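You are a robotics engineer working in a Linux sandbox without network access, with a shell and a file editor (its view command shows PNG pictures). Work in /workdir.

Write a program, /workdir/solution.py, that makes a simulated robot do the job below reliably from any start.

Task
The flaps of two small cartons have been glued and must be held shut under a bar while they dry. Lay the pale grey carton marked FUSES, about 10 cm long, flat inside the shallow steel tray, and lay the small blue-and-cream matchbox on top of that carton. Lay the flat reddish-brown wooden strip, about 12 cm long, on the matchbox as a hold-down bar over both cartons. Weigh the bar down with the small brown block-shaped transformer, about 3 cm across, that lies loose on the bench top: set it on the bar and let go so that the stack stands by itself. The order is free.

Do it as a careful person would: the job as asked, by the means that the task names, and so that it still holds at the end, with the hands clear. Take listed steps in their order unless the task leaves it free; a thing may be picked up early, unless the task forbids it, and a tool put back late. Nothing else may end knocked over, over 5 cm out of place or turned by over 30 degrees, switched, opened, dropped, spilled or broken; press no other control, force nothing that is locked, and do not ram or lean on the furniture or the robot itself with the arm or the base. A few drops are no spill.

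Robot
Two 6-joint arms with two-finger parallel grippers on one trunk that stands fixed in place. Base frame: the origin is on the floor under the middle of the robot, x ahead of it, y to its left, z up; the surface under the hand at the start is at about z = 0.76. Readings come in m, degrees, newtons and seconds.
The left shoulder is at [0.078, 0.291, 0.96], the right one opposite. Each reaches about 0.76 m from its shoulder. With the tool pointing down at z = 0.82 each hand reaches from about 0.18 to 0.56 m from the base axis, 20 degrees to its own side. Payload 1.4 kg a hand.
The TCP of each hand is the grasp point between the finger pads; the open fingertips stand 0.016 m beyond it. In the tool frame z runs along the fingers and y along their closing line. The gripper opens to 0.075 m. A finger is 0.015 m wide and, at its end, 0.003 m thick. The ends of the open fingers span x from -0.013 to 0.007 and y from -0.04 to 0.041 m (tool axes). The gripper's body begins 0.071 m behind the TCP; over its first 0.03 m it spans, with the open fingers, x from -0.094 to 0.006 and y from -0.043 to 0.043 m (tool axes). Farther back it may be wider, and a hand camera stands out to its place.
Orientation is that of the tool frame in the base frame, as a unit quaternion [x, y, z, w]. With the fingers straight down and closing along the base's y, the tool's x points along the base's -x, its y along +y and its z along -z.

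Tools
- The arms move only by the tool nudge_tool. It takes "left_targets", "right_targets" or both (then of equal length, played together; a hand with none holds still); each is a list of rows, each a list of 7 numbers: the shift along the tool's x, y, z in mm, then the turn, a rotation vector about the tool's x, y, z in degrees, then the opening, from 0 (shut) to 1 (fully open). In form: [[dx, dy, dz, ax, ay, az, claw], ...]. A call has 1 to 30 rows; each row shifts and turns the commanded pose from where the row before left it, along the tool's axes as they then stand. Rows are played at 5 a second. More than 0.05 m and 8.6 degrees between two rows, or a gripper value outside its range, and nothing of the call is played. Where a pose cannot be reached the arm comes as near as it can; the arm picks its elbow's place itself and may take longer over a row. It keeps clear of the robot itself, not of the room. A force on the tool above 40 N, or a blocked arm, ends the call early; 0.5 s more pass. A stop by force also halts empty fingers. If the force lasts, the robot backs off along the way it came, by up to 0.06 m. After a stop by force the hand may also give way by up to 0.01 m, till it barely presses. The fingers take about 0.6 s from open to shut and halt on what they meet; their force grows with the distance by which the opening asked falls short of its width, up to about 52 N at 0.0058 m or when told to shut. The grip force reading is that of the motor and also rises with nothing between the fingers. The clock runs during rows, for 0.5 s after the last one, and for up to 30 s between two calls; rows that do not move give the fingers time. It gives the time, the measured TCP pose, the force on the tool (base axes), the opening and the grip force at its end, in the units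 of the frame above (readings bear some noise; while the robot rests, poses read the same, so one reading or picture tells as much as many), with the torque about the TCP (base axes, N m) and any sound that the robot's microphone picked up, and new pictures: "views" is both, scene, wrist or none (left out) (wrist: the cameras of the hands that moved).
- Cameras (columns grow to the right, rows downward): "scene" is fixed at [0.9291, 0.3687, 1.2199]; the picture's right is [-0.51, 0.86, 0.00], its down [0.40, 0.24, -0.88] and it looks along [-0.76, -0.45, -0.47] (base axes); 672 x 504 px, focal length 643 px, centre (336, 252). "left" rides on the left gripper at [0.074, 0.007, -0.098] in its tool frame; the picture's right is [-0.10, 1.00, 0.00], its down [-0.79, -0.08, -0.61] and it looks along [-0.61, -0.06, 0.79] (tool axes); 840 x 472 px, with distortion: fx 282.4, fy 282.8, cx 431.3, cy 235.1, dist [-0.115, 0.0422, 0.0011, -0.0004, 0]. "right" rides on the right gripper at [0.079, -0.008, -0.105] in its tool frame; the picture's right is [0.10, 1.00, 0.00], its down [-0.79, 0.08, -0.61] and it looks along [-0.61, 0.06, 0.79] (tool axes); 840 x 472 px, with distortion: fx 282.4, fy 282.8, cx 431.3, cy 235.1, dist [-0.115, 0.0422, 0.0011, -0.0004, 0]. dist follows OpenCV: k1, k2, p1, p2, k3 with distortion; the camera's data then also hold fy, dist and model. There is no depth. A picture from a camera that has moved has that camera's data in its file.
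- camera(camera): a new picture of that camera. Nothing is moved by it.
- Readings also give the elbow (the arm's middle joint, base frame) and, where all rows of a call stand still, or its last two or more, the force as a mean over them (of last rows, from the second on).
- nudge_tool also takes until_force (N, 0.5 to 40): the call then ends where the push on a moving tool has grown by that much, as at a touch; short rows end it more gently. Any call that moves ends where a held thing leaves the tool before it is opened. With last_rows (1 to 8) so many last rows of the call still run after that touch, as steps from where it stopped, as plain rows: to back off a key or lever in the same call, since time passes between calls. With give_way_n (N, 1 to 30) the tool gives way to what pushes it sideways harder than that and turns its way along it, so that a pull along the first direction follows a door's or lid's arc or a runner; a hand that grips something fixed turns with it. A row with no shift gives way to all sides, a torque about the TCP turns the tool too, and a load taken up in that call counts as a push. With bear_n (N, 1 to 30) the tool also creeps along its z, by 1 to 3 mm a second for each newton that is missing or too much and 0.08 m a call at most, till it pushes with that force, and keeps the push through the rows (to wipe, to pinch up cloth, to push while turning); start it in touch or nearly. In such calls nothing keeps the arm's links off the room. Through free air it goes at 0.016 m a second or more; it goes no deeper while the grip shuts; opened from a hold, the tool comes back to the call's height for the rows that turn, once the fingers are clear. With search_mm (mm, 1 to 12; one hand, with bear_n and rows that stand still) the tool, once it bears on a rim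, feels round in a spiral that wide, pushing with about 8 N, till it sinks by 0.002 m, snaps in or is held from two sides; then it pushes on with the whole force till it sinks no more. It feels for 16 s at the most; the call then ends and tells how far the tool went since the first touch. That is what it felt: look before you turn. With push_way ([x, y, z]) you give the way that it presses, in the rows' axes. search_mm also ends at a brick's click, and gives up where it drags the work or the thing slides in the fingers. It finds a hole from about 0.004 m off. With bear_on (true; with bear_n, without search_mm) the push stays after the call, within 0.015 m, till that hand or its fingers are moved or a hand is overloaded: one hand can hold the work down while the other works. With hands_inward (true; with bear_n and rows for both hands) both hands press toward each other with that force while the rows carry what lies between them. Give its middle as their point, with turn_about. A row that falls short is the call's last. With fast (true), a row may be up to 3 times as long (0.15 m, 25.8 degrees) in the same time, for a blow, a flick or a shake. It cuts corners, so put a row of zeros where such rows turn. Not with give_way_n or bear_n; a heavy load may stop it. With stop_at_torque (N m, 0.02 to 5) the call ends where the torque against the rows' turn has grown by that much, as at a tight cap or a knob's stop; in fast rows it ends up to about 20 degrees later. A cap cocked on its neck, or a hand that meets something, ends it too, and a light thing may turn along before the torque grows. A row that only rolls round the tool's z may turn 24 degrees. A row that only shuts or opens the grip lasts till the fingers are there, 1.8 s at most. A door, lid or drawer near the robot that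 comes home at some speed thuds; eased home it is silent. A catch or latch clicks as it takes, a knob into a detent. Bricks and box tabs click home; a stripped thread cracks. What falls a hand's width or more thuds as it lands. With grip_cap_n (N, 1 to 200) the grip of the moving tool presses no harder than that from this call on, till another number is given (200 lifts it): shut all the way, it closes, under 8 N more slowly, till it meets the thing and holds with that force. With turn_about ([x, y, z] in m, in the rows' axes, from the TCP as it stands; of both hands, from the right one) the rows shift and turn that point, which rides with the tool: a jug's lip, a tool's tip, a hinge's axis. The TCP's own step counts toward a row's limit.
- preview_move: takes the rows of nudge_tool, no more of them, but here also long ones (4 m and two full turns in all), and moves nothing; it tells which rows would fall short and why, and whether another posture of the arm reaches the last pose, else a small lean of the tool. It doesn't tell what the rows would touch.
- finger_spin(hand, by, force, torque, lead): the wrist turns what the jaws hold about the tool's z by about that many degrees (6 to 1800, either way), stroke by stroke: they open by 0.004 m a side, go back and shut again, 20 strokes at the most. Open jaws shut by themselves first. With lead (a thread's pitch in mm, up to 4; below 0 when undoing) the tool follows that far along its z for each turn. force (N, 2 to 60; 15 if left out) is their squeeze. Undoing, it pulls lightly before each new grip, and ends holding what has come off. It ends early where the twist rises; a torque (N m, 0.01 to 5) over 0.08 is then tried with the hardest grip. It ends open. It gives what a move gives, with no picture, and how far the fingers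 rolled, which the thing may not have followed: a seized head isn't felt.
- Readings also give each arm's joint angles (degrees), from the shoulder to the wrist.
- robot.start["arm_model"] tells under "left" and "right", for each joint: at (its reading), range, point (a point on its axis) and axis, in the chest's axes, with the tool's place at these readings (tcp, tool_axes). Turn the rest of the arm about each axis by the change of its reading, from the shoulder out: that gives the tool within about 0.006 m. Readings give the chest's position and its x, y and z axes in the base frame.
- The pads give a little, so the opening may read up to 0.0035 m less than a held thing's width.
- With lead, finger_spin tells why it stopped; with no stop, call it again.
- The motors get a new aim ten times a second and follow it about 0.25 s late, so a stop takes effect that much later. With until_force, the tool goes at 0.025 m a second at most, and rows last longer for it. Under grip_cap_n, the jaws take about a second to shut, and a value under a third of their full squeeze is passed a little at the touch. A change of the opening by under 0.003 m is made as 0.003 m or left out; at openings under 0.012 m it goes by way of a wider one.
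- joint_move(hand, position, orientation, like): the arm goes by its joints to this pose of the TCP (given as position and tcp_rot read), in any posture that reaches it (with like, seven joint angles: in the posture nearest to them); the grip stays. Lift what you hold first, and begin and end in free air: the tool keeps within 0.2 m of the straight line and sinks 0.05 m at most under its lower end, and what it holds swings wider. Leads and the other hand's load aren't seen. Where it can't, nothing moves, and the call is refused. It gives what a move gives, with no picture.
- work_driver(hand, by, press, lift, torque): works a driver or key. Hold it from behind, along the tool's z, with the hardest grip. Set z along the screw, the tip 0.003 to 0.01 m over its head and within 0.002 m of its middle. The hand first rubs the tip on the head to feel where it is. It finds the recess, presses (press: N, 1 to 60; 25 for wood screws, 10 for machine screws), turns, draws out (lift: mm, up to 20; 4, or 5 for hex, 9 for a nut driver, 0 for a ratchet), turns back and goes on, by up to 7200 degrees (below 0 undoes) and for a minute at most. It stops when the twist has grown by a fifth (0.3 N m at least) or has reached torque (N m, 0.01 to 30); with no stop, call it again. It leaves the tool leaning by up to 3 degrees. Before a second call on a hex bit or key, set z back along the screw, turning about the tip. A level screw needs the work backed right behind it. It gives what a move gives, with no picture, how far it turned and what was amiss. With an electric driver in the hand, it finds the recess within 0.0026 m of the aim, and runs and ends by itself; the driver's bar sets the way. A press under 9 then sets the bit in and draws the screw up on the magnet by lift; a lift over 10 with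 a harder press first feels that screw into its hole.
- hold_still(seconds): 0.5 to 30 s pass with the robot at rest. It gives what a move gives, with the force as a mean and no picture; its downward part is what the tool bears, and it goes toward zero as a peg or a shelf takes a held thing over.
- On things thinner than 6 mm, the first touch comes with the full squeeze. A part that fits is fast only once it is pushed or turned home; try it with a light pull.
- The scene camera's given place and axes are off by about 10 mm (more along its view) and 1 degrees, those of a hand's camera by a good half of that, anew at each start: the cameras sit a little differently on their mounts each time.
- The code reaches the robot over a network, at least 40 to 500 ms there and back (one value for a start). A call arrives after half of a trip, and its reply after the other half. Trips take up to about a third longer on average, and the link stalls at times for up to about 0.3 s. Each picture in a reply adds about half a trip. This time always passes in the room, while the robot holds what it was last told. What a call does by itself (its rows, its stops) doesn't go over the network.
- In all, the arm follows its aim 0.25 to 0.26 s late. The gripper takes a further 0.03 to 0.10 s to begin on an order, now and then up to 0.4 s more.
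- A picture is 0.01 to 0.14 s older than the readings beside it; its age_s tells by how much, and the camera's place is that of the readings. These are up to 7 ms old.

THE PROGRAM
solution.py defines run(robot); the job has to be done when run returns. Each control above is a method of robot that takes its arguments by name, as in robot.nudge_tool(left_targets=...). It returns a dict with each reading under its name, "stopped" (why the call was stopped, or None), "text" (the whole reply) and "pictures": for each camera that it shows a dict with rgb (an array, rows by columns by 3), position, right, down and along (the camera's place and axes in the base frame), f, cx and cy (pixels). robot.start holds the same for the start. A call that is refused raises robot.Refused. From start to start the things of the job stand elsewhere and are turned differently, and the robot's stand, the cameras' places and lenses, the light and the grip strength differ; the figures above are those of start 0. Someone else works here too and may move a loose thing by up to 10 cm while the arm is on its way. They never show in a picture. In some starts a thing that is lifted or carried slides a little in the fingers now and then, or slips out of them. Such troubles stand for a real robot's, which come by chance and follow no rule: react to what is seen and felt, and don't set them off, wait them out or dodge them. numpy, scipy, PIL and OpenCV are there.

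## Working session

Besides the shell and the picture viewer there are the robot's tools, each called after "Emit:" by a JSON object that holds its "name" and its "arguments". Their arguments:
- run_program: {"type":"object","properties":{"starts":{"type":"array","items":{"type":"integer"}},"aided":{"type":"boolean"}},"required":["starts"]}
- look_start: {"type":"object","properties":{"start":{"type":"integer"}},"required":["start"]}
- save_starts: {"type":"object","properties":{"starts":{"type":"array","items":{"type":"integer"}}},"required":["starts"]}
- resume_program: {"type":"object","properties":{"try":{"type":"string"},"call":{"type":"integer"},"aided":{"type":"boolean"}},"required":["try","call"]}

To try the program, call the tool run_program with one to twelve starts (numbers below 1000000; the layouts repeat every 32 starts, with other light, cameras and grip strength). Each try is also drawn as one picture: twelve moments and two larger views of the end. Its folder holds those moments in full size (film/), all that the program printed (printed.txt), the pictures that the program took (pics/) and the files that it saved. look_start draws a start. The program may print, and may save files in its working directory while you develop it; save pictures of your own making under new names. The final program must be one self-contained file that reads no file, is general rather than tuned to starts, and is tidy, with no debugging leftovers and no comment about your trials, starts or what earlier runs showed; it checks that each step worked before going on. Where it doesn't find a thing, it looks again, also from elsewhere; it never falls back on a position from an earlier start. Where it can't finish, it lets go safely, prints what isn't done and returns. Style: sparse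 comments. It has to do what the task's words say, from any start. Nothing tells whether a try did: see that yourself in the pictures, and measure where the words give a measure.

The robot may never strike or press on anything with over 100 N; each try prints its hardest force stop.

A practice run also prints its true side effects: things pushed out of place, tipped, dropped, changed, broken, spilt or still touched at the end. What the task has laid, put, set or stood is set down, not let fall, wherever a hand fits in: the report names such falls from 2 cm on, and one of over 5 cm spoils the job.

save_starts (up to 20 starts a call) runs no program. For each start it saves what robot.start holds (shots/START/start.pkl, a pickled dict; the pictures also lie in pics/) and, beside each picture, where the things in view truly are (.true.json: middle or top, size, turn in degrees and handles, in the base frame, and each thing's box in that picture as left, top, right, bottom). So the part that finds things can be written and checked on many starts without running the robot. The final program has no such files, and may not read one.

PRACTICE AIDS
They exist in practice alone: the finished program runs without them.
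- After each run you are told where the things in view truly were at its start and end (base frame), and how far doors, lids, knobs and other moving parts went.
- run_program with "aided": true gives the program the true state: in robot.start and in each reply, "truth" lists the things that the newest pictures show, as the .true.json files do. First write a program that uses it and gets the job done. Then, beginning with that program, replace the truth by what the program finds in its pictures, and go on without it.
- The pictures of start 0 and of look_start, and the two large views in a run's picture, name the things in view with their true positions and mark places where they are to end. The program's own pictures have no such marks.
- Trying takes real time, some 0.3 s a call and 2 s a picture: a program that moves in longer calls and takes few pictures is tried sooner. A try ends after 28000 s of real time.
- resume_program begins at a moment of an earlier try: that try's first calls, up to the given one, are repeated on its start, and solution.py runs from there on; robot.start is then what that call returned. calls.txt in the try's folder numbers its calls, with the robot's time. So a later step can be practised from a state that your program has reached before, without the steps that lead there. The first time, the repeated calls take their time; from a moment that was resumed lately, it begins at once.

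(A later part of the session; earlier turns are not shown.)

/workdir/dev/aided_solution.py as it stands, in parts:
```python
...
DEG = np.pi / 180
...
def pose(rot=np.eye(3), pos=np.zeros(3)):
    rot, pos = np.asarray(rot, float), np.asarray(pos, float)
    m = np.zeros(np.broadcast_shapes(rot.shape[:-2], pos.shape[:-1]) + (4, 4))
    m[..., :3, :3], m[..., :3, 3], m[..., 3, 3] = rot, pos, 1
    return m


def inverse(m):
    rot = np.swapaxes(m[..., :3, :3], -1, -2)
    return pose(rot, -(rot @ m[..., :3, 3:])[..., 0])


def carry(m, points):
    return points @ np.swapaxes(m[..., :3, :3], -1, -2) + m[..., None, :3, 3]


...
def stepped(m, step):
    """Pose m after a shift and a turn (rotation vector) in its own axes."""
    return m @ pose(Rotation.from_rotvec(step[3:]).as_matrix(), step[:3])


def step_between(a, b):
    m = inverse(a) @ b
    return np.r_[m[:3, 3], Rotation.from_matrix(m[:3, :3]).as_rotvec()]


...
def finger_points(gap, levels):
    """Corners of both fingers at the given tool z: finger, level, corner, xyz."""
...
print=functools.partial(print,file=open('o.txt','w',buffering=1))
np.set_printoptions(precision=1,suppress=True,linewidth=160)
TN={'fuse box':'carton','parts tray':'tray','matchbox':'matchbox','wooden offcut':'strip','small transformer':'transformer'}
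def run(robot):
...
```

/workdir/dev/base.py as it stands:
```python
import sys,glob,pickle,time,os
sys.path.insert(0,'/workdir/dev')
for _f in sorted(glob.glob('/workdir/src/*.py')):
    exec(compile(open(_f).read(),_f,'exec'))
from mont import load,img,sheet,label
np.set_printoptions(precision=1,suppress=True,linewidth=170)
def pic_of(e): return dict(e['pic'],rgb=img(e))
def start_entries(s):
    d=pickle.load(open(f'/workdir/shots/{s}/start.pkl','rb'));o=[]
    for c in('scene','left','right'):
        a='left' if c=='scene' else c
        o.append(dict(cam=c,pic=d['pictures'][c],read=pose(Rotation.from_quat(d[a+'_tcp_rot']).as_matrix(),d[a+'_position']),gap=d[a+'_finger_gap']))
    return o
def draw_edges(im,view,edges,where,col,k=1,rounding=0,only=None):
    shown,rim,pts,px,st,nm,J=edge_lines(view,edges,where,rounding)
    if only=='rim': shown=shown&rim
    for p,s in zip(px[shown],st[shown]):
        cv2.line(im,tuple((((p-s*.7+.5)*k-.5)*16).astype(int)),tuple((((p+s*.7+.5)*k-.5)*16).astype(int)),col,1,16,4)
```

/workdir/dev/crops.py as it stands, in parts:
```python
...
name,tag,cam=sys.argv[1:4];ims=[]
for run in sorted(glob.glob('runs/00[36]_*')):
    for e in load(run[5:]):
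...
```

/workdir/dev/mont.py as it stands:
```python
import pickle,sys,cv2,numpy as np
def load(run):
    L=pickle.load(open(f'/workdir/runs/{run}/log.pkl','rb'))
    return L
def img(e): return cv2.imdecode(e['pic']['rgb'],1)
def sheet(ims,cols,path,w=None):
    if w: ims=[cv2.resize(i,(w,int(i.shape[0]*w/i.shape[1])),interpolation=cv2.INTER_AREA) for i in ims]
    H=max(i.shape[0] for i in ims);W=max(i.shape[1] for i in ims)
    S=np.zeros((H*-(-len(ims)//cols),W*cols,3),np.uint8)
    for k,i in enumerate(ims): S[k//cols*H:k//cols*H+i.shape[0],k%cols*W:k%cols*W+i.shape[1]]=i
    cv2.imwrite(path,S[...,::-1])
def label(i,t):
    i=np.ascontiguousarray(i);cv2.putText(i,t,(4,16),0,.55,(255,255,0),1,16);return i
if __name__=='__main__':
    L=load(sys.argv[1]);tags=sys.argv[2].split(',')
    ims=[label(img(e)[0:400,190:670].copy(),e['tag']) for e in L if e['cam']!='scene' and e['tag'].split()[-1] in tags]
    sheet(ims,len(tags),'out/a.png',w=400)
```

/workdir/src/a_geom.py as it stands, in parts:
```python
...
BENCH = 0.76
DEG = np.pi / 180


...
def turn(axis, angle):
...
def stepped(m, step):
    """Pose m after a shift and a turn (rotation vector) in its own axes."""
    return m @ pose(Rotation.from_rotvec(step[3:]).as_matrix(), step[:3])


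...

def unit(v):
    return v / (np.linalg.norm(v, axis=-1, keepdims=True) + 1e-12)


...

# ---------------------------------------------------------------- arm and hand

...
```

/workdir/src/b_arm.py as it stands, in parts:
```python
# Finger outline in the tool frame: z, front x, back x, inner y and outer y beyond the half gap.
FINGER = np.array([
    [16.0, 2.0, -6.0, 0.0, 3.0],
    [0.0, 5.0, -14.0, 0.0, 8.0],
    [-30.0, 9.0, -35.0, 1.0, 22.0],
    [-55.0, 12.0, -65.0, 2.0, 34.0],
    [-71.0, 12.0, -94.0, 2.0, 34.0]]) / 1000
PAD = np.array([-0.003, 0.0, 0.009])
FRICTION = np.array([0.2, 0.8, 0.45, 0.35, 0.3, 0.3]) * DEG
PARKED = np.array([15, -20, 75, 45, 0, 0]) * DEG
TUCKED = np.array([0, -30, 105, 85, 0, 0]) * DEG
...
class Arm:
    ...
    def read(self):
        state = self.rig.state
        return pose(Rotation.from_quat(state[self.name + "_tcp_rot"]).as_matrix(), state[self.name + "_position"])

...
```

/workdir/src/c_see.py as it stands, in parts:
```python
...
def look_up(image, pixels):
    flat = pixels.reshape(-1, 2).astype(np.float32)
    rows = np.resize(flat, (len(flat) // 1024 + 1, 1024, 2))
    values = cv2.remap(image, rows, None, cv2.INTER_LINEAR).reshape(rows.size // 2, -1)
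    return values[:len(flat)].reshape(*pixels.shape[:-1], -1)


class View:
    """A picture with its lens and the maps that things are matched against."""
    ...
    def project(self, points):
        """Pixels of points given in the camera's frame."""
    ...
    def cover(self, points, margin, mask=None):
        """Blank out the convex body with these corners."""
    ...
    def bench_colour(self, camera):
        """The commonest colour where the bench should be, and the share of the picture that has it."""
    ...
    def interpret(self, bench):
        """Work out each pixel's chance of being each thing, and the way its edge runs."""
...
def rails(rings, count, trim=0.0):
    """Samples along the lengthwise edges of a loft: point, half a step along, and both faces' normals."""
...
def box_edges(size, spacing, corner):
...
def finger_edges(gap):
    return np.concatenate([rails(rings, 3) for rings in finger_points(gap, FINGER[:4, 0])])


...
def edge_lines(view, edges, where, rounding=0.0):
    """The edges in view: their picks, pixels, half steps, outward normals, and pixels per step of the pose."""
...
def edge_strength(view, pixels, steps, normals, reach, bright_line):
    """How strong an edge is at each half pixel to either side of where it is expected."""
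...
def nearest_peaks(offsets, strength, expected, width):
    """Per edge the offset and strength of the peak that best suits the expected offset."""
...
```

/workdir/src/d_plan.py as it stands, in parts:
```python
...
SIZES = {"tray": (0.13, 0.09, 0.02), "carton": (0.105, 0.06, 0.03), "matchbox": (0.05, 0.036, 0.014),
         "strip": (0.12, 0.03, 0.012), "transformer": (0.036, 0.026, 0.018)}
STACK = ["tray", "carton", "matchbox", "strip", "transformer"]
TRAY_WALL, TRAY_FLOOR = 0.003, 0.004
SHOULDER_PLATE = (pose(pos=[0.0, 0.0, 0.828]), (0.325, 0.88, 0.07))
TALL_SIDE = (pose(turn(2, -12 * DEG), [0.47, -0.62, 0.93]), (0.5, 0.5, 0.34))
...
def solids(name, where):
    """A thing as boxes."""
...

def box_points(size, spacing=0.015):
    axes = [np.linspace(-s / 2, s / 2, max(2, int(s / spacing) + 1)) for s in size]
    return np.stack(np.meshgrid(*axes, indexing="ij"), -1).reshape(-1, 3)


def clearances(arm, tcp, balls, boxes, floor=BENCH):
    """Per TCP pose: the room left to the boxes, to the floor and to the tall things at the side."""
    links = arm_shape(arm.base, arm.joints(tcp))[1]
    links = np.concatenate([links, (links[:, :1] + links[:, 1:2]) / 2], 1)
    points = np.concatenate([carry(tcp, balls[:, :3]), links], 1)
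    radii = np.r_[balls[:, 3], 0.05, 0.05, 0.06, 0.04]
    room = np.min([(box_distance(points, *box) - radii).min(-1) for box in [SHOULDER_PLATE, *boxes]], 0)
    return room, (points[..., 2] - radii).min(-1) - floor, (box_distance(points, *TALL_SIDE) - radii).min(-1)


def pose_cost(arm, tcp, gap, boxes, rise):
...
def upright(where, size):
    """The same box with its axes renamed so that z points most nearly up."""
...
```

View /workdir/out/a.png

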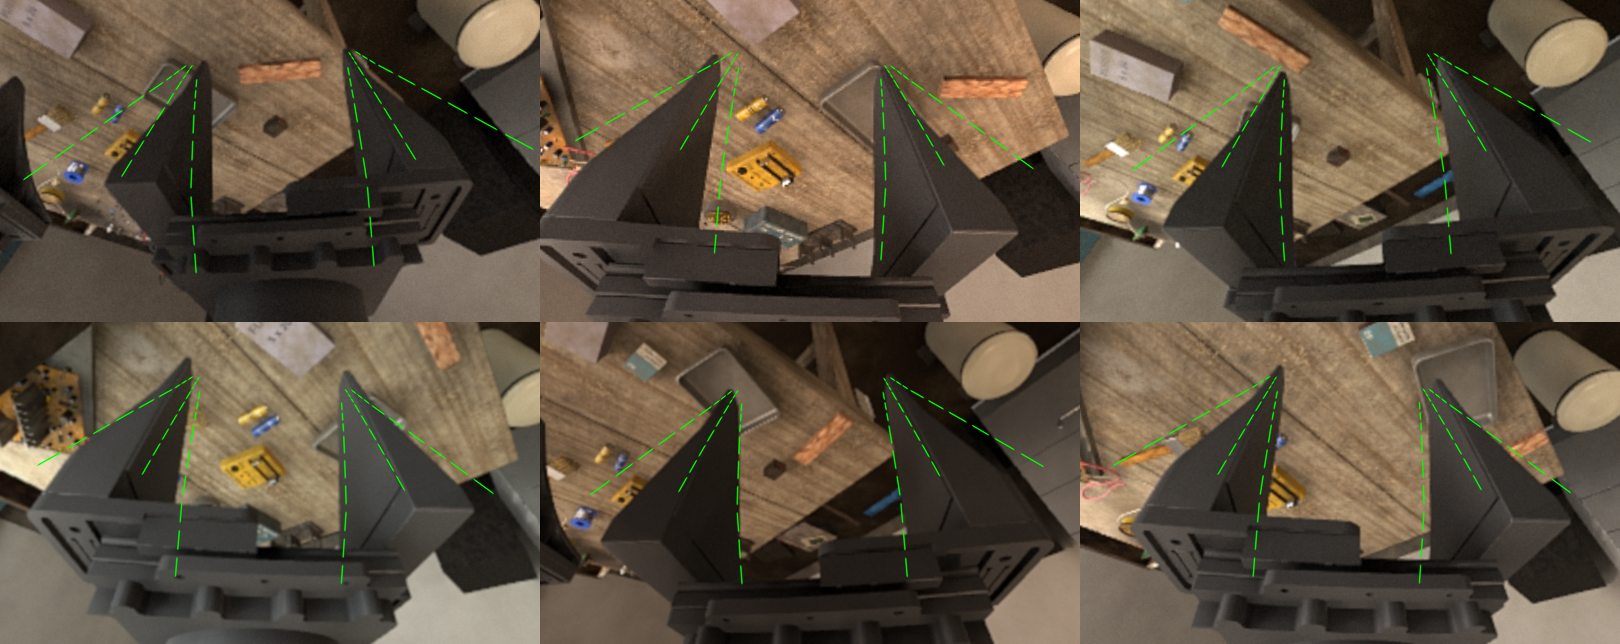

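```bash
cd /workdir && cat > dev/t_m.py <<'E'
from base import *
def M_of(e):
    p=e['pic'];return inverse(e['read'])@pose(np.array([p['right'],p['down'],p['along']]).T,p['position'])
for c in (1,2):
    Ms=[M_of(start_entries(s)[c]) for s in range(20)]
    d=np.array([step_between(Ms[0],m) for m in Ms])*np.r_[[1e3]*3,[1/DEG]*3];print(c,np.mean([m[:3,3] for m in Ms],0)*1e3,d.mean(0),d.std(0).round(2).tolist())
for r in['006_start2','006_start18']:
  for c in('left','right'):
    Ms=[M_of(e) for e in load(r) if e['cam']==c]
    d=np.array([step_between(Ms[0],m) for m in Ms])*np.r_[[1e3]*3,[1/DEG]*3];print(r,c,len(Ms),np.mean([m[:3,3] for m in Ms],0)*1e3,d.std(0).round(2).tolist())
print([ (start_entries(s)[1]['pic']['f'],start_entries(s)[1]['pic']['cx'],start_entries(s)[0]['pic']['f']) for s in range(4)])
E
python dev/t_m.py
```

```text
1 [  79.     7.8 -104.4] [-1.  -0.4 -8.8  0.   0.1 -0. ] [0.95, 0.56, 2.07, 0.07, 0.06, 0.06]
2 [  79.2   -7.7 -104.9] [ 0.2 -0.8 -0.3  0.  -0.  -0.1] [0.54, 0.48, 0.3, 0.06, 0.05, 0.07]
006_start2 left 43 [  79.9    8.1 -104.9] [0.81, 0.49, 0.44, 0.05, 0.05, 0.05]
006_start2 right 1 [  79.    -7.1 -104.3] [0.0, 0.0, 0.0, 0.0, 0.0, 0.0]
006_start18 left 12 [  78.4    7.1 -104.2] [0.32, 0.25, 0.23, 0.05, 0.06, 0.04]
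006_start18 right 33 [  79.9   -7.6 -105.1] [0.38, 0.25, 0.21, 0.05, 0.05, 0.04]
[(282.4, 431.3, 642.8), (282.4, 431.3, 692.4), (282.4, 431.3, 692.4), (282.4, 431.3, 692.4)]
```

```bash
cd /workdir && cat > dev/t_m.py <<'E'
from base import *
def M_of(e):
    p=e['pic'];return inverse(e['read'])@pose(np.array([p['right'],p['down'],p['along']]).T,p['position'])
print(np.array([M_of(start_entries(s)[1])[:3,3] for s in range(20)]).T*1e3)
for e in load('003_start0'):
    if e['cam']!='scene' and e['tag'].split()[-1] in('survey','parked','hover','shut','near'): print(e['cam'],e['tag'],M_of(e)[:3,3]*1e3)
E
python dev/t_m.py
```

```text
[[  73.2   78.7   79.9   80.2   78.9   80.    78.2   78.7   78.8   79.4   80.1   79.9   78.9   79.8   80.5   78.    80.    78.6   78.9   79.7]
 [   8.3    7.1    8.7    6.7    8.9    8.3    6.7    8.4    6.9    9.3    8.3    8.3    6.5    9.1    7.1    8.1    6.8    7.     6.5    9. ]
 [ -97.7 -104.9 -104.8 -104.9 -104.6 -104.7 -104.9 -104.6 -104.8 -104.8 -105.  -104.7 -104.5 -104.9 -104.7 -104.6 -104.9 -104.7 -104.8 -104.9]]
left survey [ 74.    9.  -97.6]
right carton hover [  78.3   -8.6 -104.9]
right carton shut [  78.5   -8.2 -104.8]
right carton near [  78.5   -8.1 -104.7]
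left matchbox hover [ 73.9   8.5 -97.3]
left matchbox shut [ 74.4   8.6 -97.6]
left matchbox near [ 75.2   6.6 -97.4]
left strip hover [ 75.7   8.1 -98.2]
left strip shut [ 74.9   8.  -97.9]
left strip near [ 75.2   7.  -97.8]
left transformer hover [ 74.2   8.5 -98.2]
left transformer shut [ 74.2   8.4 -98. ]
left transformer near [ 74.    8.5 -97.9]
```

```bash
cd /workdir && cat > dev/fit_finger.py <<'E'
from base import *
import base
from scipy.optimize import least_squares
from scipy.sparse import lil_matrix
T=np.array([[16,3,-5,0,2.5],[8,4,-8,0,4],[-8,6,-17,0,7],[-30,9,-35,1,13],[-52,12,-60,2,20]])/1000.
G=[]
for s in range(20):
    for e in start_entries(s)[1:]: G.append(dict(key=(s,e['cam']),es=[e]))
for run in sorted(glob.glob('runs/00[36]_*')):
    s=int(run.split('start')[1]);seen=set()
    for e in load(run[5:]):
        if e['cam']!='scene' and e['tag'].split()[-1] in('hover','left','lost') and (e['cam'],round(e['gap']*100)) not in seen:
            seen.add((e['cam'],round(e['gap']*100)))
            [g for g in G if g['key']==(s,e['cam'])][0]['es'].append(dict(e,pic=pic_of(e)))
def edges(T,gap):
    base.FINGER=T
    return np.concatenate([rails(r,3) for r in finger_points(gap,T[:,0])])
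rng=np.random.default_rng(0)
for g in G:
    for e in g['es']:
        v=e['v']=View(e['pic']);e['M']=inverse(e['read'])@v.stated;del e['pic']
        v.colour=v.colour[:,150:720].copy();v.centre[0]-=150;v.free=None
    g['M']=g['es'][0]['M'];best=np.zeros(6)
    for sd in(6,2,.7):
        d=best[:3]+rng.normal(size=(1500,3))*sd/1000;sc=0
        for e in g['es']:
            E=edges(T,e['gap']);sh,rim,pts,px,st,nm,J=edge_lines(e['v'],E,inverse(g['M']));k=sh&rim
            uv=e['v'].project(pts[k]-d[:,None]);L=e['v'].colour[...,0].copy()
            sc=sc+np.clip(look_up(L,uv+3*nm[k])-look_up(L,uv-3*nm[k]),-.3,.7)[...,0].mean(1)
        best[:3]=d[sc.argmax()]
    g['d']=best
x0=np.r_[T[:,1:].ravel(),np.ravel([g['d'] for g in G])];nT=T[:,1:].size;T0=T.copy()
def unpack(x): return np.c_[T0[:,0],x[:nT].reshape(-1,4)],x[nT:].reshape(-1,6)
x=x0
for it,width in enumerate((5,4,3,2,1.5,1.5)):
    T,D=unpack(x);C=[]
    for gi,g in enumerate(G):
        W=inverse(stepped(g['M'],D[gi]))
        for e in g['es']:
            sh,rim,pts,px,st,nm,J=edge_lines(e['v'],edges(T,e['gap']),W);k=np.flatnonzero(sh&(px[:,1]<370))
            off,S,dl=edge_strength(e['v'],px[k],st[k],nm[k],10,np.zeros(len(k)))
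            S=np.where(rim[k,None],np.maximum(dl,0),np.abs(dl)*2)
            d,m=nearest_peaks(off,S,np.zeros(len(k)),width);ok=(m>.5)&(np.abs(d)<2.5*width)
            C.append((gi,e,k[ok],(px[k]+d[:,None]*nm[k])[ok],nm[k][ok],np.where(rim[k],1,.5)[ok]))
    def res(x):
        T,D=unpack(x);r=[];Ws=[inverse(stepped(g['M'],d)) for g,d in zip(G,D)];P0=edges(T,0.)[:,0];sg=np.repeat([-1,1],len(P0)//2)
        for gi,e,k,t,n,w in C: r.append(w*((e['v'].project(carry(Ws[gi],P0[k]+np.outer(sg[k],[0,e['gap']/2,0])))-t)*n).sum(1))
        return np.concatenate(r+[(D/np.r_[[.005]*3,[.6*DEG]*3]).ravel(),((T-T0)[:,1:]/[.01,.01,.001,.01]).ravel(),[T[0,3]/.0001]])
    n=len(res(x));Sp=lil_matrix((n,len(x)));i=0
    for gi,e,k,*_ in C: Sp[i:i+len(k),:nT]=1;Sp[i:i+len(k),nT+6*gi:nT+6*gi+6]=1;i+=len(k)
    for j in range(len(x)-nT): Sp[i+j,nT+j]=1
    Sp[i+len(x)-nT:,:nT]=1
    s=least_squares(res,x,jac_sparsity=Sp,loss='soft_l1',f_scale=.7,x_scale=.001,max_nfev=12,diff_step=None);x=s.x
    print(it,np.median(np.abs(s.fun[:i])).round(2),i)
T,D=unpack(x);print(T*1e3);Dm=D*np.r_[[1e3]*3,[1/DEG]*3];print(Dm.mean(0),Dm.std(0),np.abs(Dm).max(0))
pickle.dump((T,{g['key']:stepped(g['M'],d) for g,d in zip(G,D)}),open('out/finger.pkl','wb'))
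ims=[]
for gi in (0,1,4,5,9,12,19,28):
    g=G[gi];e=g['es'][-1];im=np.clip(np.exp(e['v'].colour[...,:1].repeat(3,2))*1.3,0,255).astype(np.uint8)[:400];im=cv2.resize(im,None,fx=2,fy=2)
    draw_edges(im,e['v'],edges(T,e['gap']),inverse(stepped(g['M'],D[gi])),(0,255,0),2);ims.append(im[330:780,200:950])
sheet(ims,2,'out/a.png')
E
time python dev/fit_finger.py
```

```text
0 0.36 6344
1 0.3 6165
2 0.24 5845
3 0.22 5990
4 0.21 5875
5 0.21 5920
[[ 16.    4.7  -6.   -0.    3.6]
 [  8.    5.8 -14.7   0.2   4.2]
 [ -8.    5.1 -29.6   1.1   7.6]
 [-30.    5.1 -49.5   2.5  16.9]
 [-52.    6.3 -68.2   3.4  24.5]]
[-1.3 -1.6  2.3  0.1  0.3  0.1] [3.3 3.6 7.  0.4 0.4 0.4] [ 7.4  8.1 19.9  1.   1.   1. ]
real	0m15.195s
user	0m14.906s
sys	0m0.428s
```

View /workdir/out/a.png

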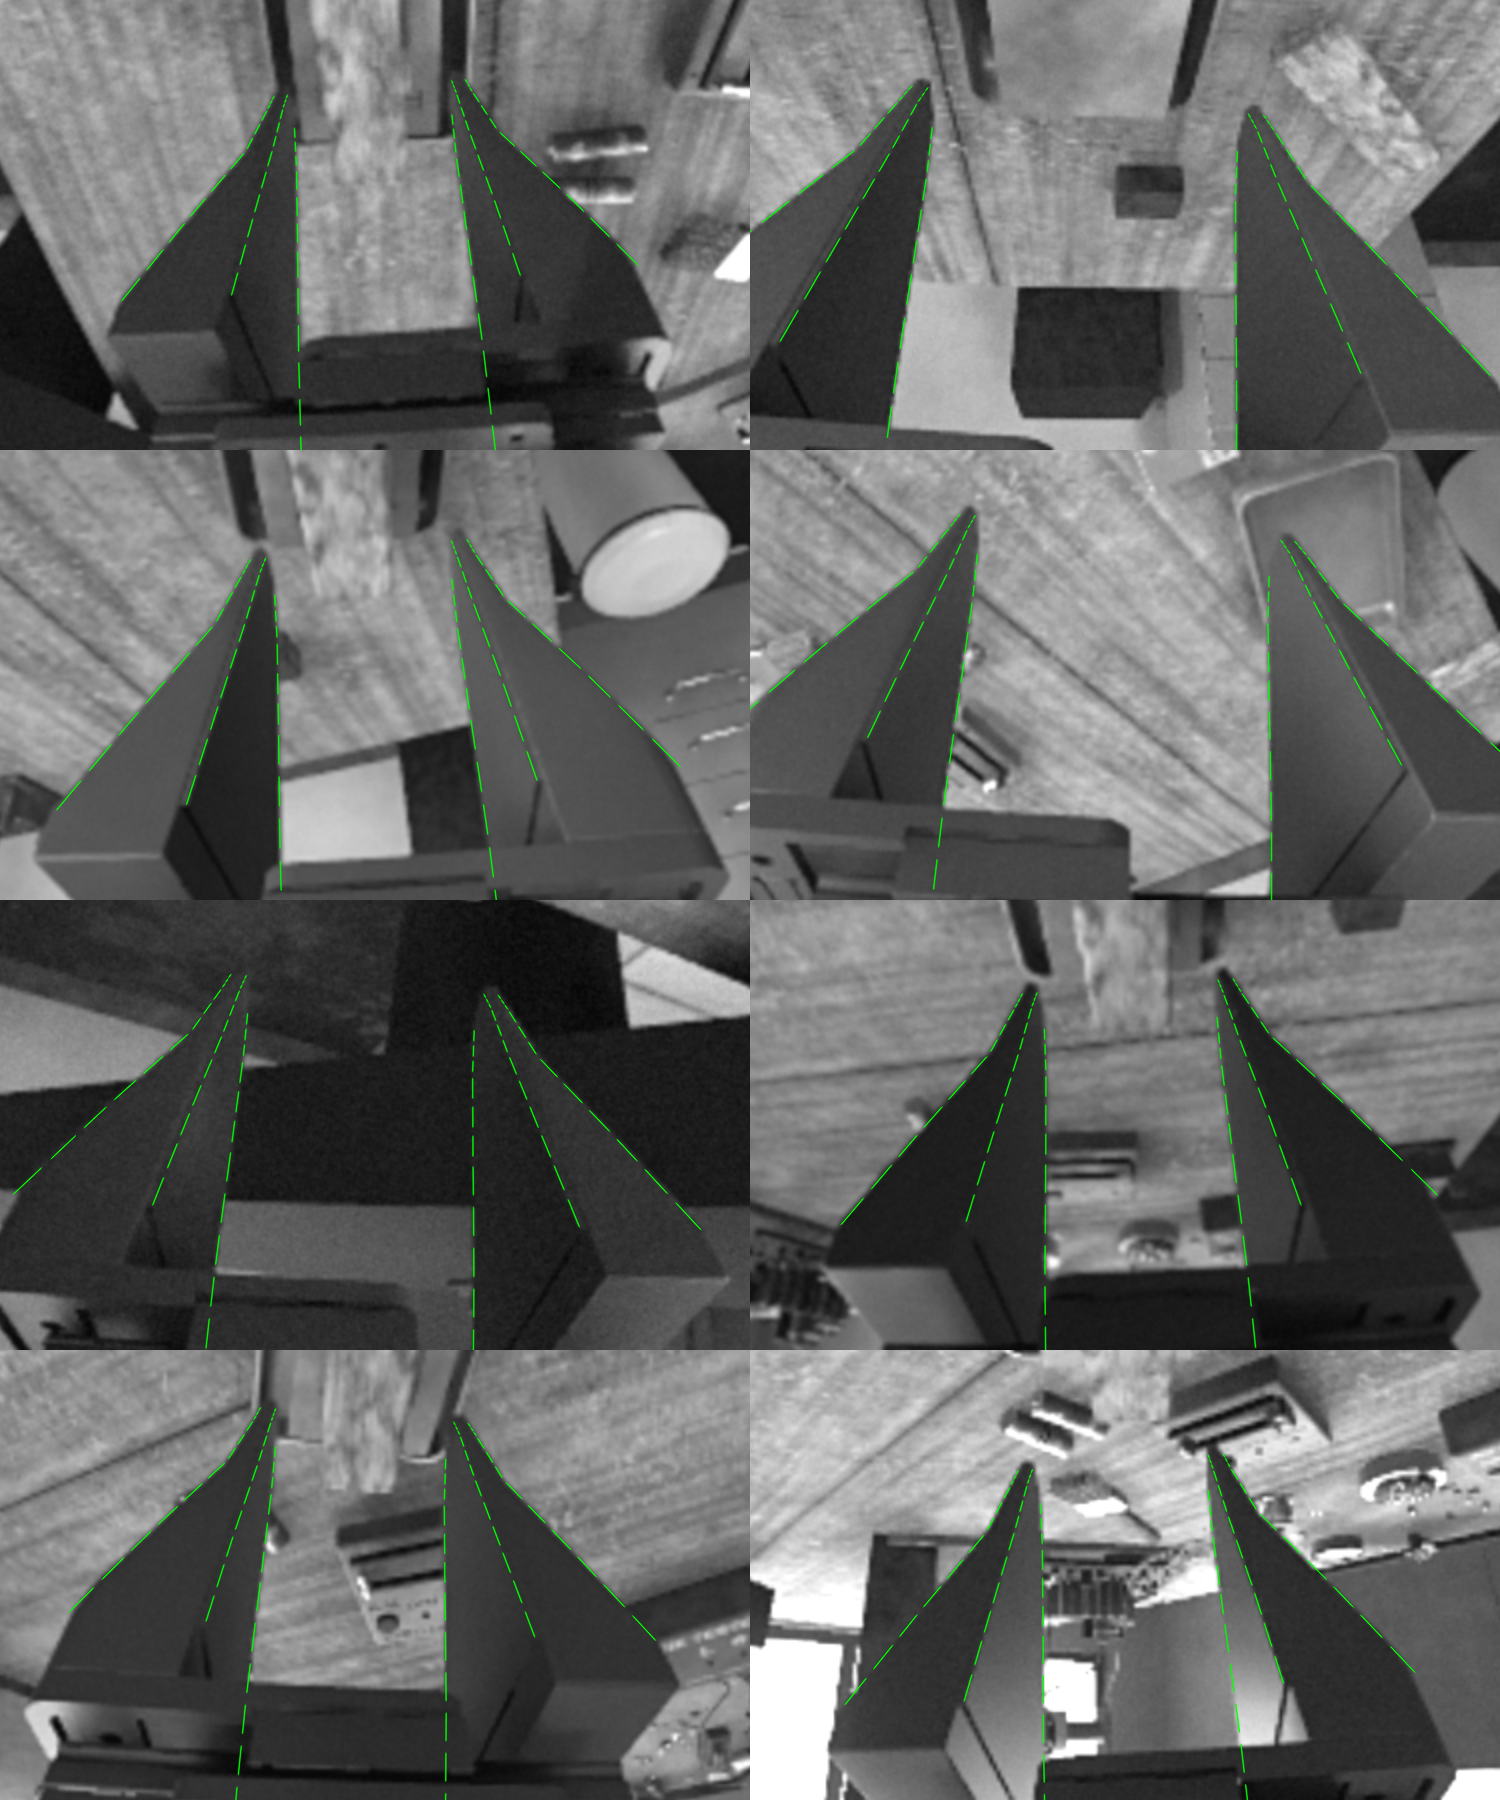

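```bash
cd /workdir && python - <<'E'
s=open('src/b_arm.py').read()
a=s.index('FINGER = np.array([');b=s.index('FRICTION =')
s=s[:a]+'''FINGER = np.array([
    [16.0, 5.3, -3.0, 0.0, 3.4],
    [6.0, 6.6, -13.9, 0.2, 4.2],
    [-10.0, 5.9, -28.8, 1.1, 7.6],
    [-32.0, 5.9, -48.7, 2.5, 16.9],
    [-54.0, 7.1, -67.4, 3.4, 24.5],
    [-71.0, 7.0, -94.0, 4.0, 27.0]]) / 1000
PAD = np.array([-0.002, 0.0, 0.009])
'''+s[b:]
open('src/b_arm.py','w').write(s)
s=open('src/d_plan.py').read()
a=s.index('SIZES =');b=s.index('SHOULDER_PLATE =')
sizes=s[a:b];open('src/d_plan.py','w').write(s[:a]+s[b:])
s=open('src/a_geom.py').read()
s=s.replace('DEG = np.pi / 180\n','DEG = np.pi / 180\n'+sizes)
s=s.replace('''    return m @ pose(Rotation.from_rotvec(step[3:]).as_matrix(), step[:3])''','''    return m @ pose(Rotation.from_rotvec(step[..., 3:]).as_matrix(), step[..., :3])''')
s=s.replace('''def unit(v):''','''def step_change(m):
    """Turns a small step in some frame into the same step in the frame m, given in that one."""
    back = m[:3, :3].T
    return np.block([[back, back @ np.cross(m[:3, 3], np.eye(3))], [np.zeros((3, 3)), back]])


def unit(v):''')
s=s.replace('''# ---------------------------------------------------------------- arm and hand''','''def box_points(size, spacing=0.015):
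    axes = [np.linspace(-s / 2, s / 2, max(2, int(s / spacing) + 1)) for s in size]
    return np.stack(np.meshgrid(*axes, indexing="ij"), -1).reshape(-1, 3)


def behind(points, where, size):
    """Which points a box hides from a camera at the origin."""
    eye = inverse(where)[:3, 3]
    rays = points @ where[:3, :3] + 1e-12
    a, b = ((side * np.asarray(size) / 2 - eye) / rays for side in (-1, 1))
    enter, leave = np.minimum(a, b).max(-1), np.maximum(a, b).min(-1)
    return (enter < leave) & (enter < 1) & (leave > 0)


# ---------------------------------------------------------------- arm and hand''')
open('src/a_geom.py','w').write(s)
s=open('src/d_plan.py').read()
a=s.index('def box_points');b=s.index('def clearances')
open('src/d_plan.py','w').write(s[:a]+s[b:])
s=open('src/c_see.py').read()
s=s.replace('finger_points(gap, FINGER[:4, 0])','finger_points(gap, np.array([14, 6, -10, -32, -50]) / 1000)')
s+='''

def fit_edges(view, edges, where, expected, spread, usable, rounding=0.0, bright_line=False, dark=False):
    """Draw a pose onto the picture's edges. Returns it, what the edges tell of it, and how many agree."""
    precision = np.linalg.inv(spread)
    bright_line = np.broadcast_to(bright_line, len(edges))
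    for width in (2.5, 1.5, 1.0):
        shown, rim, points, pixels, steps, normals, slope = edge_lines(view, edges, where, rounding)
        pick = shown & usable(points) & (look_up(view.free, pixels)[:, 0] > 0.9)
        if pick.sum() < 3:
            return where, np.zeros((6, 6)), np.zeros(6), 0.0
        offsets, strength, rise = edge_strength(view, pixels[pick], steps[pick], normals[pick],
                                                round(2.4 * width) + 1, bright_line[pick])
        if dark:
            strength = np.where(rim[pick, None], np.maximum(rise, 0), np.abs(rise))
        slope, length = slope[pick], np.minimum(np.linalg.norm(steps[pick], axis=1) / 6, 1)
        drift, step = step_between(expected, where), np.zeros(6)
        for _ in range(4):
            found, merit = nearest_peaks(offsets, strength, slope @ step, width)
            agree = merit ** 2 / (merit ** 2 + 0.25) / (1 + ((found - slope @ step) / (0.8 * width)) ** 2)
            weighted = slope.T * agree * length
            step = np.linalg.solve(precision + weighted @ slope, weighted @ found - precision @ drift)
        where = stepped(where, step)
    return where, weighted @ slope, weighted @ (found - slope @ step), agree @ length / length.sum()


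def best_pose(rate, where, spread, chance, tries=1200):
    """The best rated pose among those that the spread allows."""
    root = np.linalg.cholesky(spread)
    draws = 1.3 * chance.standard_normal((tries, 6))
    draws[0] = 0
    for scatter in (0.5, 0.3, 0.15, 0.08, 0.0):
        merit = rate(stepped(where, draws @ root.T)) - 0.006 * (draws ** 2).sum(1)
        best = draws[np.argsort(-merit)[:16]]
        draws = np.r_[best, (best + scatter * chance.standard_normal((16, 16, 6))).reshape(-1, 6)]
    return stepped(where, root @ best[0])


class Shape:
    """A thing as samples on its edges and faces."""

    def __init__(self, name):
        self.name, size = name, np.array(SIZES[name])
        corner = 0.011 if name == "tray" else 0.002
        self.rounding = {"strip": 0.002, "tray": 0.001}.get(name, 0.0005)
        self.rough = box_edges(size, max(size[0] / 5, 0.012), corner)
        self.fine = box_edges(size, 0.011, corner)
        if name == "tray":
            self.rough, self.fine = (e[np.abs(e[:, 1, 2]) < 1e-9] for e in (self.rough, self.fine))
        self.bright_line = (self.fine[:, 0, 2] > 0) & (name == "tray")
        spots = []
        for axis, side in itertools.product(range(3), (-1, 1)):
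            grid = np.unique(box_points(size * np.where(np.arange(3) == axis, 0, 0.72), size[0] / 5), axis=0)
            normal = side * np.eye(3)[axis]
            spots += [(p + normal * size / 2, normal * size.prod() / size[axis] / len(grid)) for p in grid]
        self.spots = np.array(spots)

    def rater(self, view, edges=slice(None), spots=slice(None)):
        """A function that rates poses in the camera's frame by colour inside and outside, and by edges."""
        own = np.dstack([view.shares[self.name], np.ones_like(view.free)]) * view.free[..., None]
        ridges = np.dstack([view.ridges, np.ones_like(view.free)]) * view.free[..., None]
        edges, spots = self.rough[edges].astype(np.float32), self.spots[spots].astype(np.float32)

        def mean(values, weights):
            total = (values * weights[..., None]).sum(1)
            return total[:, 0] / (total[:, 1] + 0.1 * weights.sum(1) + 1e-9), total[:, 1] / (weights.sum(1) + 1e-9)

        def rate(poses, parts=False):
            poses = poses.astype(np.float32)
            eye = inverse(poses)[:, None, :3, 3].astype(np.float32)
            pixels = view.project(carry(poses, edges[:, 0]))
            steps = view.project(carry(poses, edges[:, 0] + edges[:, 1])) - pixels
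            length = np.hypot(steps[..., 0], steps[..., 1]) + 1e-6
            normals = steps[..., ::-1] * np.float32([1, -1]) / length[..., None]
            normals *= np.sign((normals * (pixels - view.project(poses[:, None, :3, 3]))).sum(-1, keepdims=True))
            first, second = (((eye - edges[:, 0]) * edges[:, k]).sum(-1) > 0 for k in (2, 3))
            nx, ny = np.moveaxis(normals, -1, 0)
            cos, sin, free = np.moveaxis(look_up(ridges, pixels), -1, 0)
            edge, seen = mean(np.stack([cos * (nx * nx - ny * ny) + 2 * sin * nx * ny, free], -1),
                              length * (first | second))
            margin = np.maximum(2.5, 0.003 * view.focal[0] / poses[:, 2, 3])[:, None, None]
            outside = mean(look_up(own, pixels + margin * normals), length * (first ^ second))[0]
            area = np.maximum((unit(eye - spots[:, 0]) * spots[:, 1]).sum(-1), 0)
            inside = mean(look_up(own, view.project(carry(poses, spots[:, 0]))), area)[0]
            return (inside, outside, edge, seen) if parts else inside - 0.7 * outside + edge

        return rate
'''
open('src/c_see.py','w').write(s)
E
cat > src/e_belief.py <<'E'
# ---------------------------------------------------------------- where things are

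def spread_of(*sigmas):
    """A covariance from sigmas in mm and degrees."""
    return np.diag((np.array(sigmas) * np.repeat([0.001, DEG], 3)) ** 2)


def level_spread(where, slide, height, tilt, spin):
    """A covariance in a pose's own axes from sigmas along and about the upright."""
    axes = np.kron(np.eye(2), where[:3, :3].T)
    return axes @ spread_of(slide, slide, height, tilt, tilt, spin) @ axes.T


class Belief:
    """A Kalman filter over frames, each given in its parent: hands, cameras and things."""

    def __init__(self, names):
        self.rows = {name: slice(6 * i, 6 * i + 6) for i, name in enumerate(names)}
        self.spread = np.zeros((6 * len(names),) * 2)
        self.parent, self.mean = {}, {}

    def place(self, name, parent, where, spread=None):
        self.parent[name], self.mean[name] = parent, where
        if spread is not None:
            self.spread[self.rows[name]] = self.spread[:, self.rows[name]] = 0
            self.loosen(name, spread)

    def loosen(self, name, spread):
        self.spread[self.rows[name], self.rows[name]] += spread

    def trace(self, name):
        if name is None:
            return np.eye(4), np.zeros((6, len(self.spread)))
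        where, slope = self.trace(self.parent[name])
        slope = step_change(self.mean[name]) @ slope
        if name in self.rows:
            slope[:, self.rows[name]] += np.eye(6)
        return where @ self.mean[name], slope

    def relate(self, name, frame=None):
        """A pose in some frame, and how it moves with the state."""
        (a, slope_a), (b, slope_b) = self.trace(frame), self.trace(name)
        where = inverse(a) @ b
        return where, slope_b - step_change(where) @ slope_a

    def at(self, name, frame=None):
        return self.relate(name, frame)[0]

    def doubt(self, name, frame=None):
        slope = self.relate(name, frame)[1]
        return slope @ self.spread @ slope.T + 1e-12 * np.eye(6)

    def attach(self, name, parent):
        self.mean[name], slope = self.relate(name, parent)
        self.parent[name] = parent
        change = np.eye(len(self.spread))
        change[self.rows[name]] = slope
        self.spread = change @ self.spread @ change.T

    def learn(self, name, frame, where, information, pull=np.zeros(6)):
        """Take in a measurement of a pose, given as information and pull about `where`."""
        before, step = dict(self.mean), np.zeros(len(self.spread))
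        for _ in range(3):
            now, slope = self.relate(name, frame)
            cross = self.spread @ slope.T
            gain = cross @ np.linalg.inv(np.eye(6) + information @ slope @ cross)
            step = gain @ (pull - information @ (step_between(where, now) - slope @ step))
            for key in before.keys() & self.rows.keys():
                self.mean[key] = stepped(before[key], step[self.rows[key]])
        self.spread -= gain @ information @ cross.T
        self.spread = (self.spread + self.spread.T) / 2
E
cat > dev/truecam.py <<'E'
# fit the true camera of every logged picture against the true things; cache in out/cams.pkl
from base import *
import json,multiprocessing as mp
cv2.setNumThreads(1)
TN={'fuse box':'carton','parts tray':'tray','matchbox':'matchbox','wooden offcut':'strip','small transformer':'transformer'}
SH={n:Shape(n) for n in STACK}
def truth_poses(tr):
    return {TN[t['name']]:(pose(turn(2,(t['yaw']+(0 if TN[t['name']] in('tray','strip') else 90))*DEG),t['centre']),t.get('tilt',0)) for t in tr if t['name'] in TN}
def entries(run):
    if run.startswith('shot'):
        s=int(run[4:]);o=start_entries(s);T={}
        for e in o: T.update(truth_poses(json.load(open(f'/workdir/shots/{s}/pics/000_{e["cam"]}.true.json'))['things']))
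        return [dict(e,tag='start',held=None,T=T) for e in o]
    o=[];T={}
    for e in load(run):
        T=dict(T,**truth_poses(e['truth']));o.append(dict(e,T=T))
    return o
def view_of(e): return View(e['pic'] if e['pic']['rgb'].ndim==3 else pic_of(e))
def cover_hand(v,hand,gap,margin=2.5):
    for f in finger_points(gap,FINGER[:,0]):
        for a in range(len(f)-1): v.cover(carry(hand,f[a:a+2].reshape(-1,3)),margin)
    v.cover(carry(hand,box_points((.1,.13,.03),1)+[-.043,0,-.078]),margin)
RUNS=[f'shot{s}' for s in range(20)]+[r[14:] for r in sorted(glob.glob('/workdir/runs/00[36]_*'))]
def fit_mount(B,v,cam,gap,rng,first):
    E=finger_edges(gap);W=B.at(cam,cam+' camera');S=B.doubt(cam,cam+' camera');w=W
    if first:
        sh,rim,pts,px,st,nm,J=edge_lines(v,E,W);k=sh&rim&(px[:,1]<350);L=v.colour[...,0].copy()
        def rate(P):
            uv=v.project(carry(P,E[k,0]));return 2*np.clip(look_up(L,uv+2.5*nm[k])-look_up(L,uv-2.5*nm[k]),-.2,.6)[...,0].mean(1)
        w=best_pose(rate,W,S,rng)
    w,I,p,ag=fit_edges(v,E,w,W,S,lambda p:v.project(p)[:,1]<350,dark=True)
    if ag>.45: B.learn(cam,cam+' camera',w,I,p)
    return ag
def work(run):
    es=entries(run);rng=np.random.default_rng(0);out=[]
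    B=Belief(['scene camera','left','right','left camera','right camera',*STACK]);last={};done={}
    for e in es:
        c=e['cam']
        if c=='scene' or e['held'] or (done.get(c,0)>=4): continue
        if e['tag'].split()[-1] not in('start','survey','hover','parked'): continue
        v=view_of(e)
        if c+' camera' not in B.mean:
            B.place(c+' read',None,e['read']);B.place(c,c+' read',np.eye(4),spread_of(6,6,6,3,3,3));B.place(c+' camera',c,inverse(e['read'])@v.stated,spread_of(4,4,7,.6,.6,.6))
        done[c]=done.get(c,0)+(fit_mount(B,v,c,e['gap'],rng,not done.get(c))>.45)
    for e in es:
        c=e['cam'];v=view_of(e);cam=c+' camera'
        if c=='scene':
            if cam not in B.mean: B.place(cam,None,v.stated,spread_of(10,10,18,1,1,1))
        else:
            B.place(c+' read',None,e['read'])
            d=step_between(last.get(c,e['read']),e['read']);m=min(1,np.linalg.norm(d[:3])/.15+np.linalg.norm(d[3:])/1.5)
            B.loosen(c,spread_of(*[1+5*m]*3,*[.5+2*m]*3));last[c]=e['read']
            cover_hand(v,B.at(c,cam),e['gap'])
        T={n:w for n,(w,tilt) in e['T'].items()}
        for n,w in T.items(): B.place(n,None,w,spread_of(.4,.4,.4,.2,.2,.4))
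        if e['held'] and c!='scene': v.cover(carry(inverse(B.at(cam))@T[e['held']],box_points(np.array(SIZES[e['held']])+.008,1)),4)
        bench,share=v.bench_colour(B.at(cam));v.interpret(bench);res={}
        for n in ['strip','carton','matchbox','transformer','tray']:
            if n not in T or n==e['held'] or e['T'][n][1]>1: continue
            W=B.at(n,cam);S=B.doubt(n,cam);sh=SH[n]
            if W[2,3]<.05 or np.abs(W[:2,3]/W[2,3]).max()>1.8: continue
            boxes=[b for o in T if o!=n for b in solids(o,B.at(o,cam))]
            us=lambda p:~np.any([behind(p,b,np.array(s)+.001) for b,s in boxes]+[np.zeros(len(p),bool)],0)
            ke,ks=us(carry(W,sh.rough[:,0])),us(carry(W,sh.spots[:,0]))
            if ke.sum()<6: continue
            rate=sh.rater(v,ke,ks)
            if rate(W[None],True)[3][0]<.4: continue
            w=best_pose(rate,W,S,rng,600)
            w,I,p,ag=fit_edges(v,sh.fine,w,W,S,us,sh.rounding,sh.bright_line)
            parts=[float(x[0]) for x in rate(w[None],True)];res[n]=(ag,*parts)
            if ag>.4 and parts[2]>.25: B.learn(n,cam,w,I,p)
        out.append(dict(cam=B.at(cam),E=B.mean.get(c),mount=B.mean[cam],bench=bench,share=share,res=res,doubt=np.sqrt(np.diag(B.doubt(cam if c=='scene' else c)))))
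    return out
if __name__=='__main__':
    with mp.Pool(2) as P: R=dict(zip(RUNS,P.map(work,RUNS,1)))
    pickle.dump(R,open('/workdir/out/cams.pkl','wb'))
    for n in STACK:
        for sc in(0,1):
            a=np.array([o['res'][n] for r in R for o in R[r] if n in o['res'] and (o['E'] is None)==sc])
            print(n,'scene' if sc else 'wrist',len(a),*[f'{k} '+str((np.percentile(a[:,i],[5,25,50])*100).astype(int)) for i,k in enumerate(['agree','in','out','edge'])])
E
export OMP_NUM_THREADS=1 OPENBLAS_NUM_THREADS=1; time python dev/truecam.py
```

```text
tray wrist 428 agree [35 46 55] in [ 0 10 22] out [0 0 0] edge [32 46 53]
tray scene 237 agree [46 54 59] in [ 0 14 21] out [0 0 0] edge [47 53 58]
carton wrist 325 agree [42 57 65] in [20 35 49] out [0 0 4] edge [39 52 59]
carton scene 185 agree [57 68 75] in [16 31 41] out [0 1 3] edge [41 53 63]
matchbox wrist 284 agree [37 58 68] in [ 0  0 37] out [0 0 0] edge [50 62 69]
matchbox scene 181 agree [48 71 76] in [ 0  7 25] out [0 0 0] edge [42 66 70]
strip wrist 292 agree [52 58 62] in [50 69 78] out [0 0 0] edge [47 58 64]
strip scene 205 agree [54 65 68] in [29 62 68] out [0 0 0] edge [34 65 70]
transformer wrist 252 agree [34 43 49] in [ 4  8 13] out [0 0 0] edge [42 51 58]
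transformer scene 213 agree [58 65 68] in [0 5 7] out [0 0 1] edge [63 67 71]
real	1m29.959s
user	2m51.973s
sys	0m2.060s
```

```bash
cd /workdir && cat > dev/showcam.py <<'E'
from truecam import *
R=pickle.load(open('out/cams.pkl','rb'));rng=np.random.default_rng(int(sys.argv[1]));ims=[]
for run in rng.permutation(RUNS[20:])[:6]:
    es=entries(run)
    for i in rng.choice([i for i,e in enumerate(es) if e['cam']!='scene' and e['tag']!='parked'],2):
        e,o=es[i],R[run][i];v=view_of(e);im=img(e)
        cover_hand(v,inverse(o['mount']),e['gap']);im=(im*(1+.0*v.free[...,None])).astype(np.uint8);im[cv2.Canny((v.free*255).astype(np.uint8),50,100)>0]=(255,0,255)
        im=cv2.resize(im,None,fx=1.5,fy=1.5)
        for n,(w,t) in e['T'].items(): draw_edges(im,v,SH[n].fine,inverse(o['cam'])@w,(0,255,0) if n in o['res'] else (255,255,0),1.5,SH[n].rounding)
        ims.append(label(im[60:560,320:980],run[9:]+' '+e['tag']))
sheet(ims,3,'out/a.png')
E
python dev/showcam.py 0
```

```text
(no output)
```

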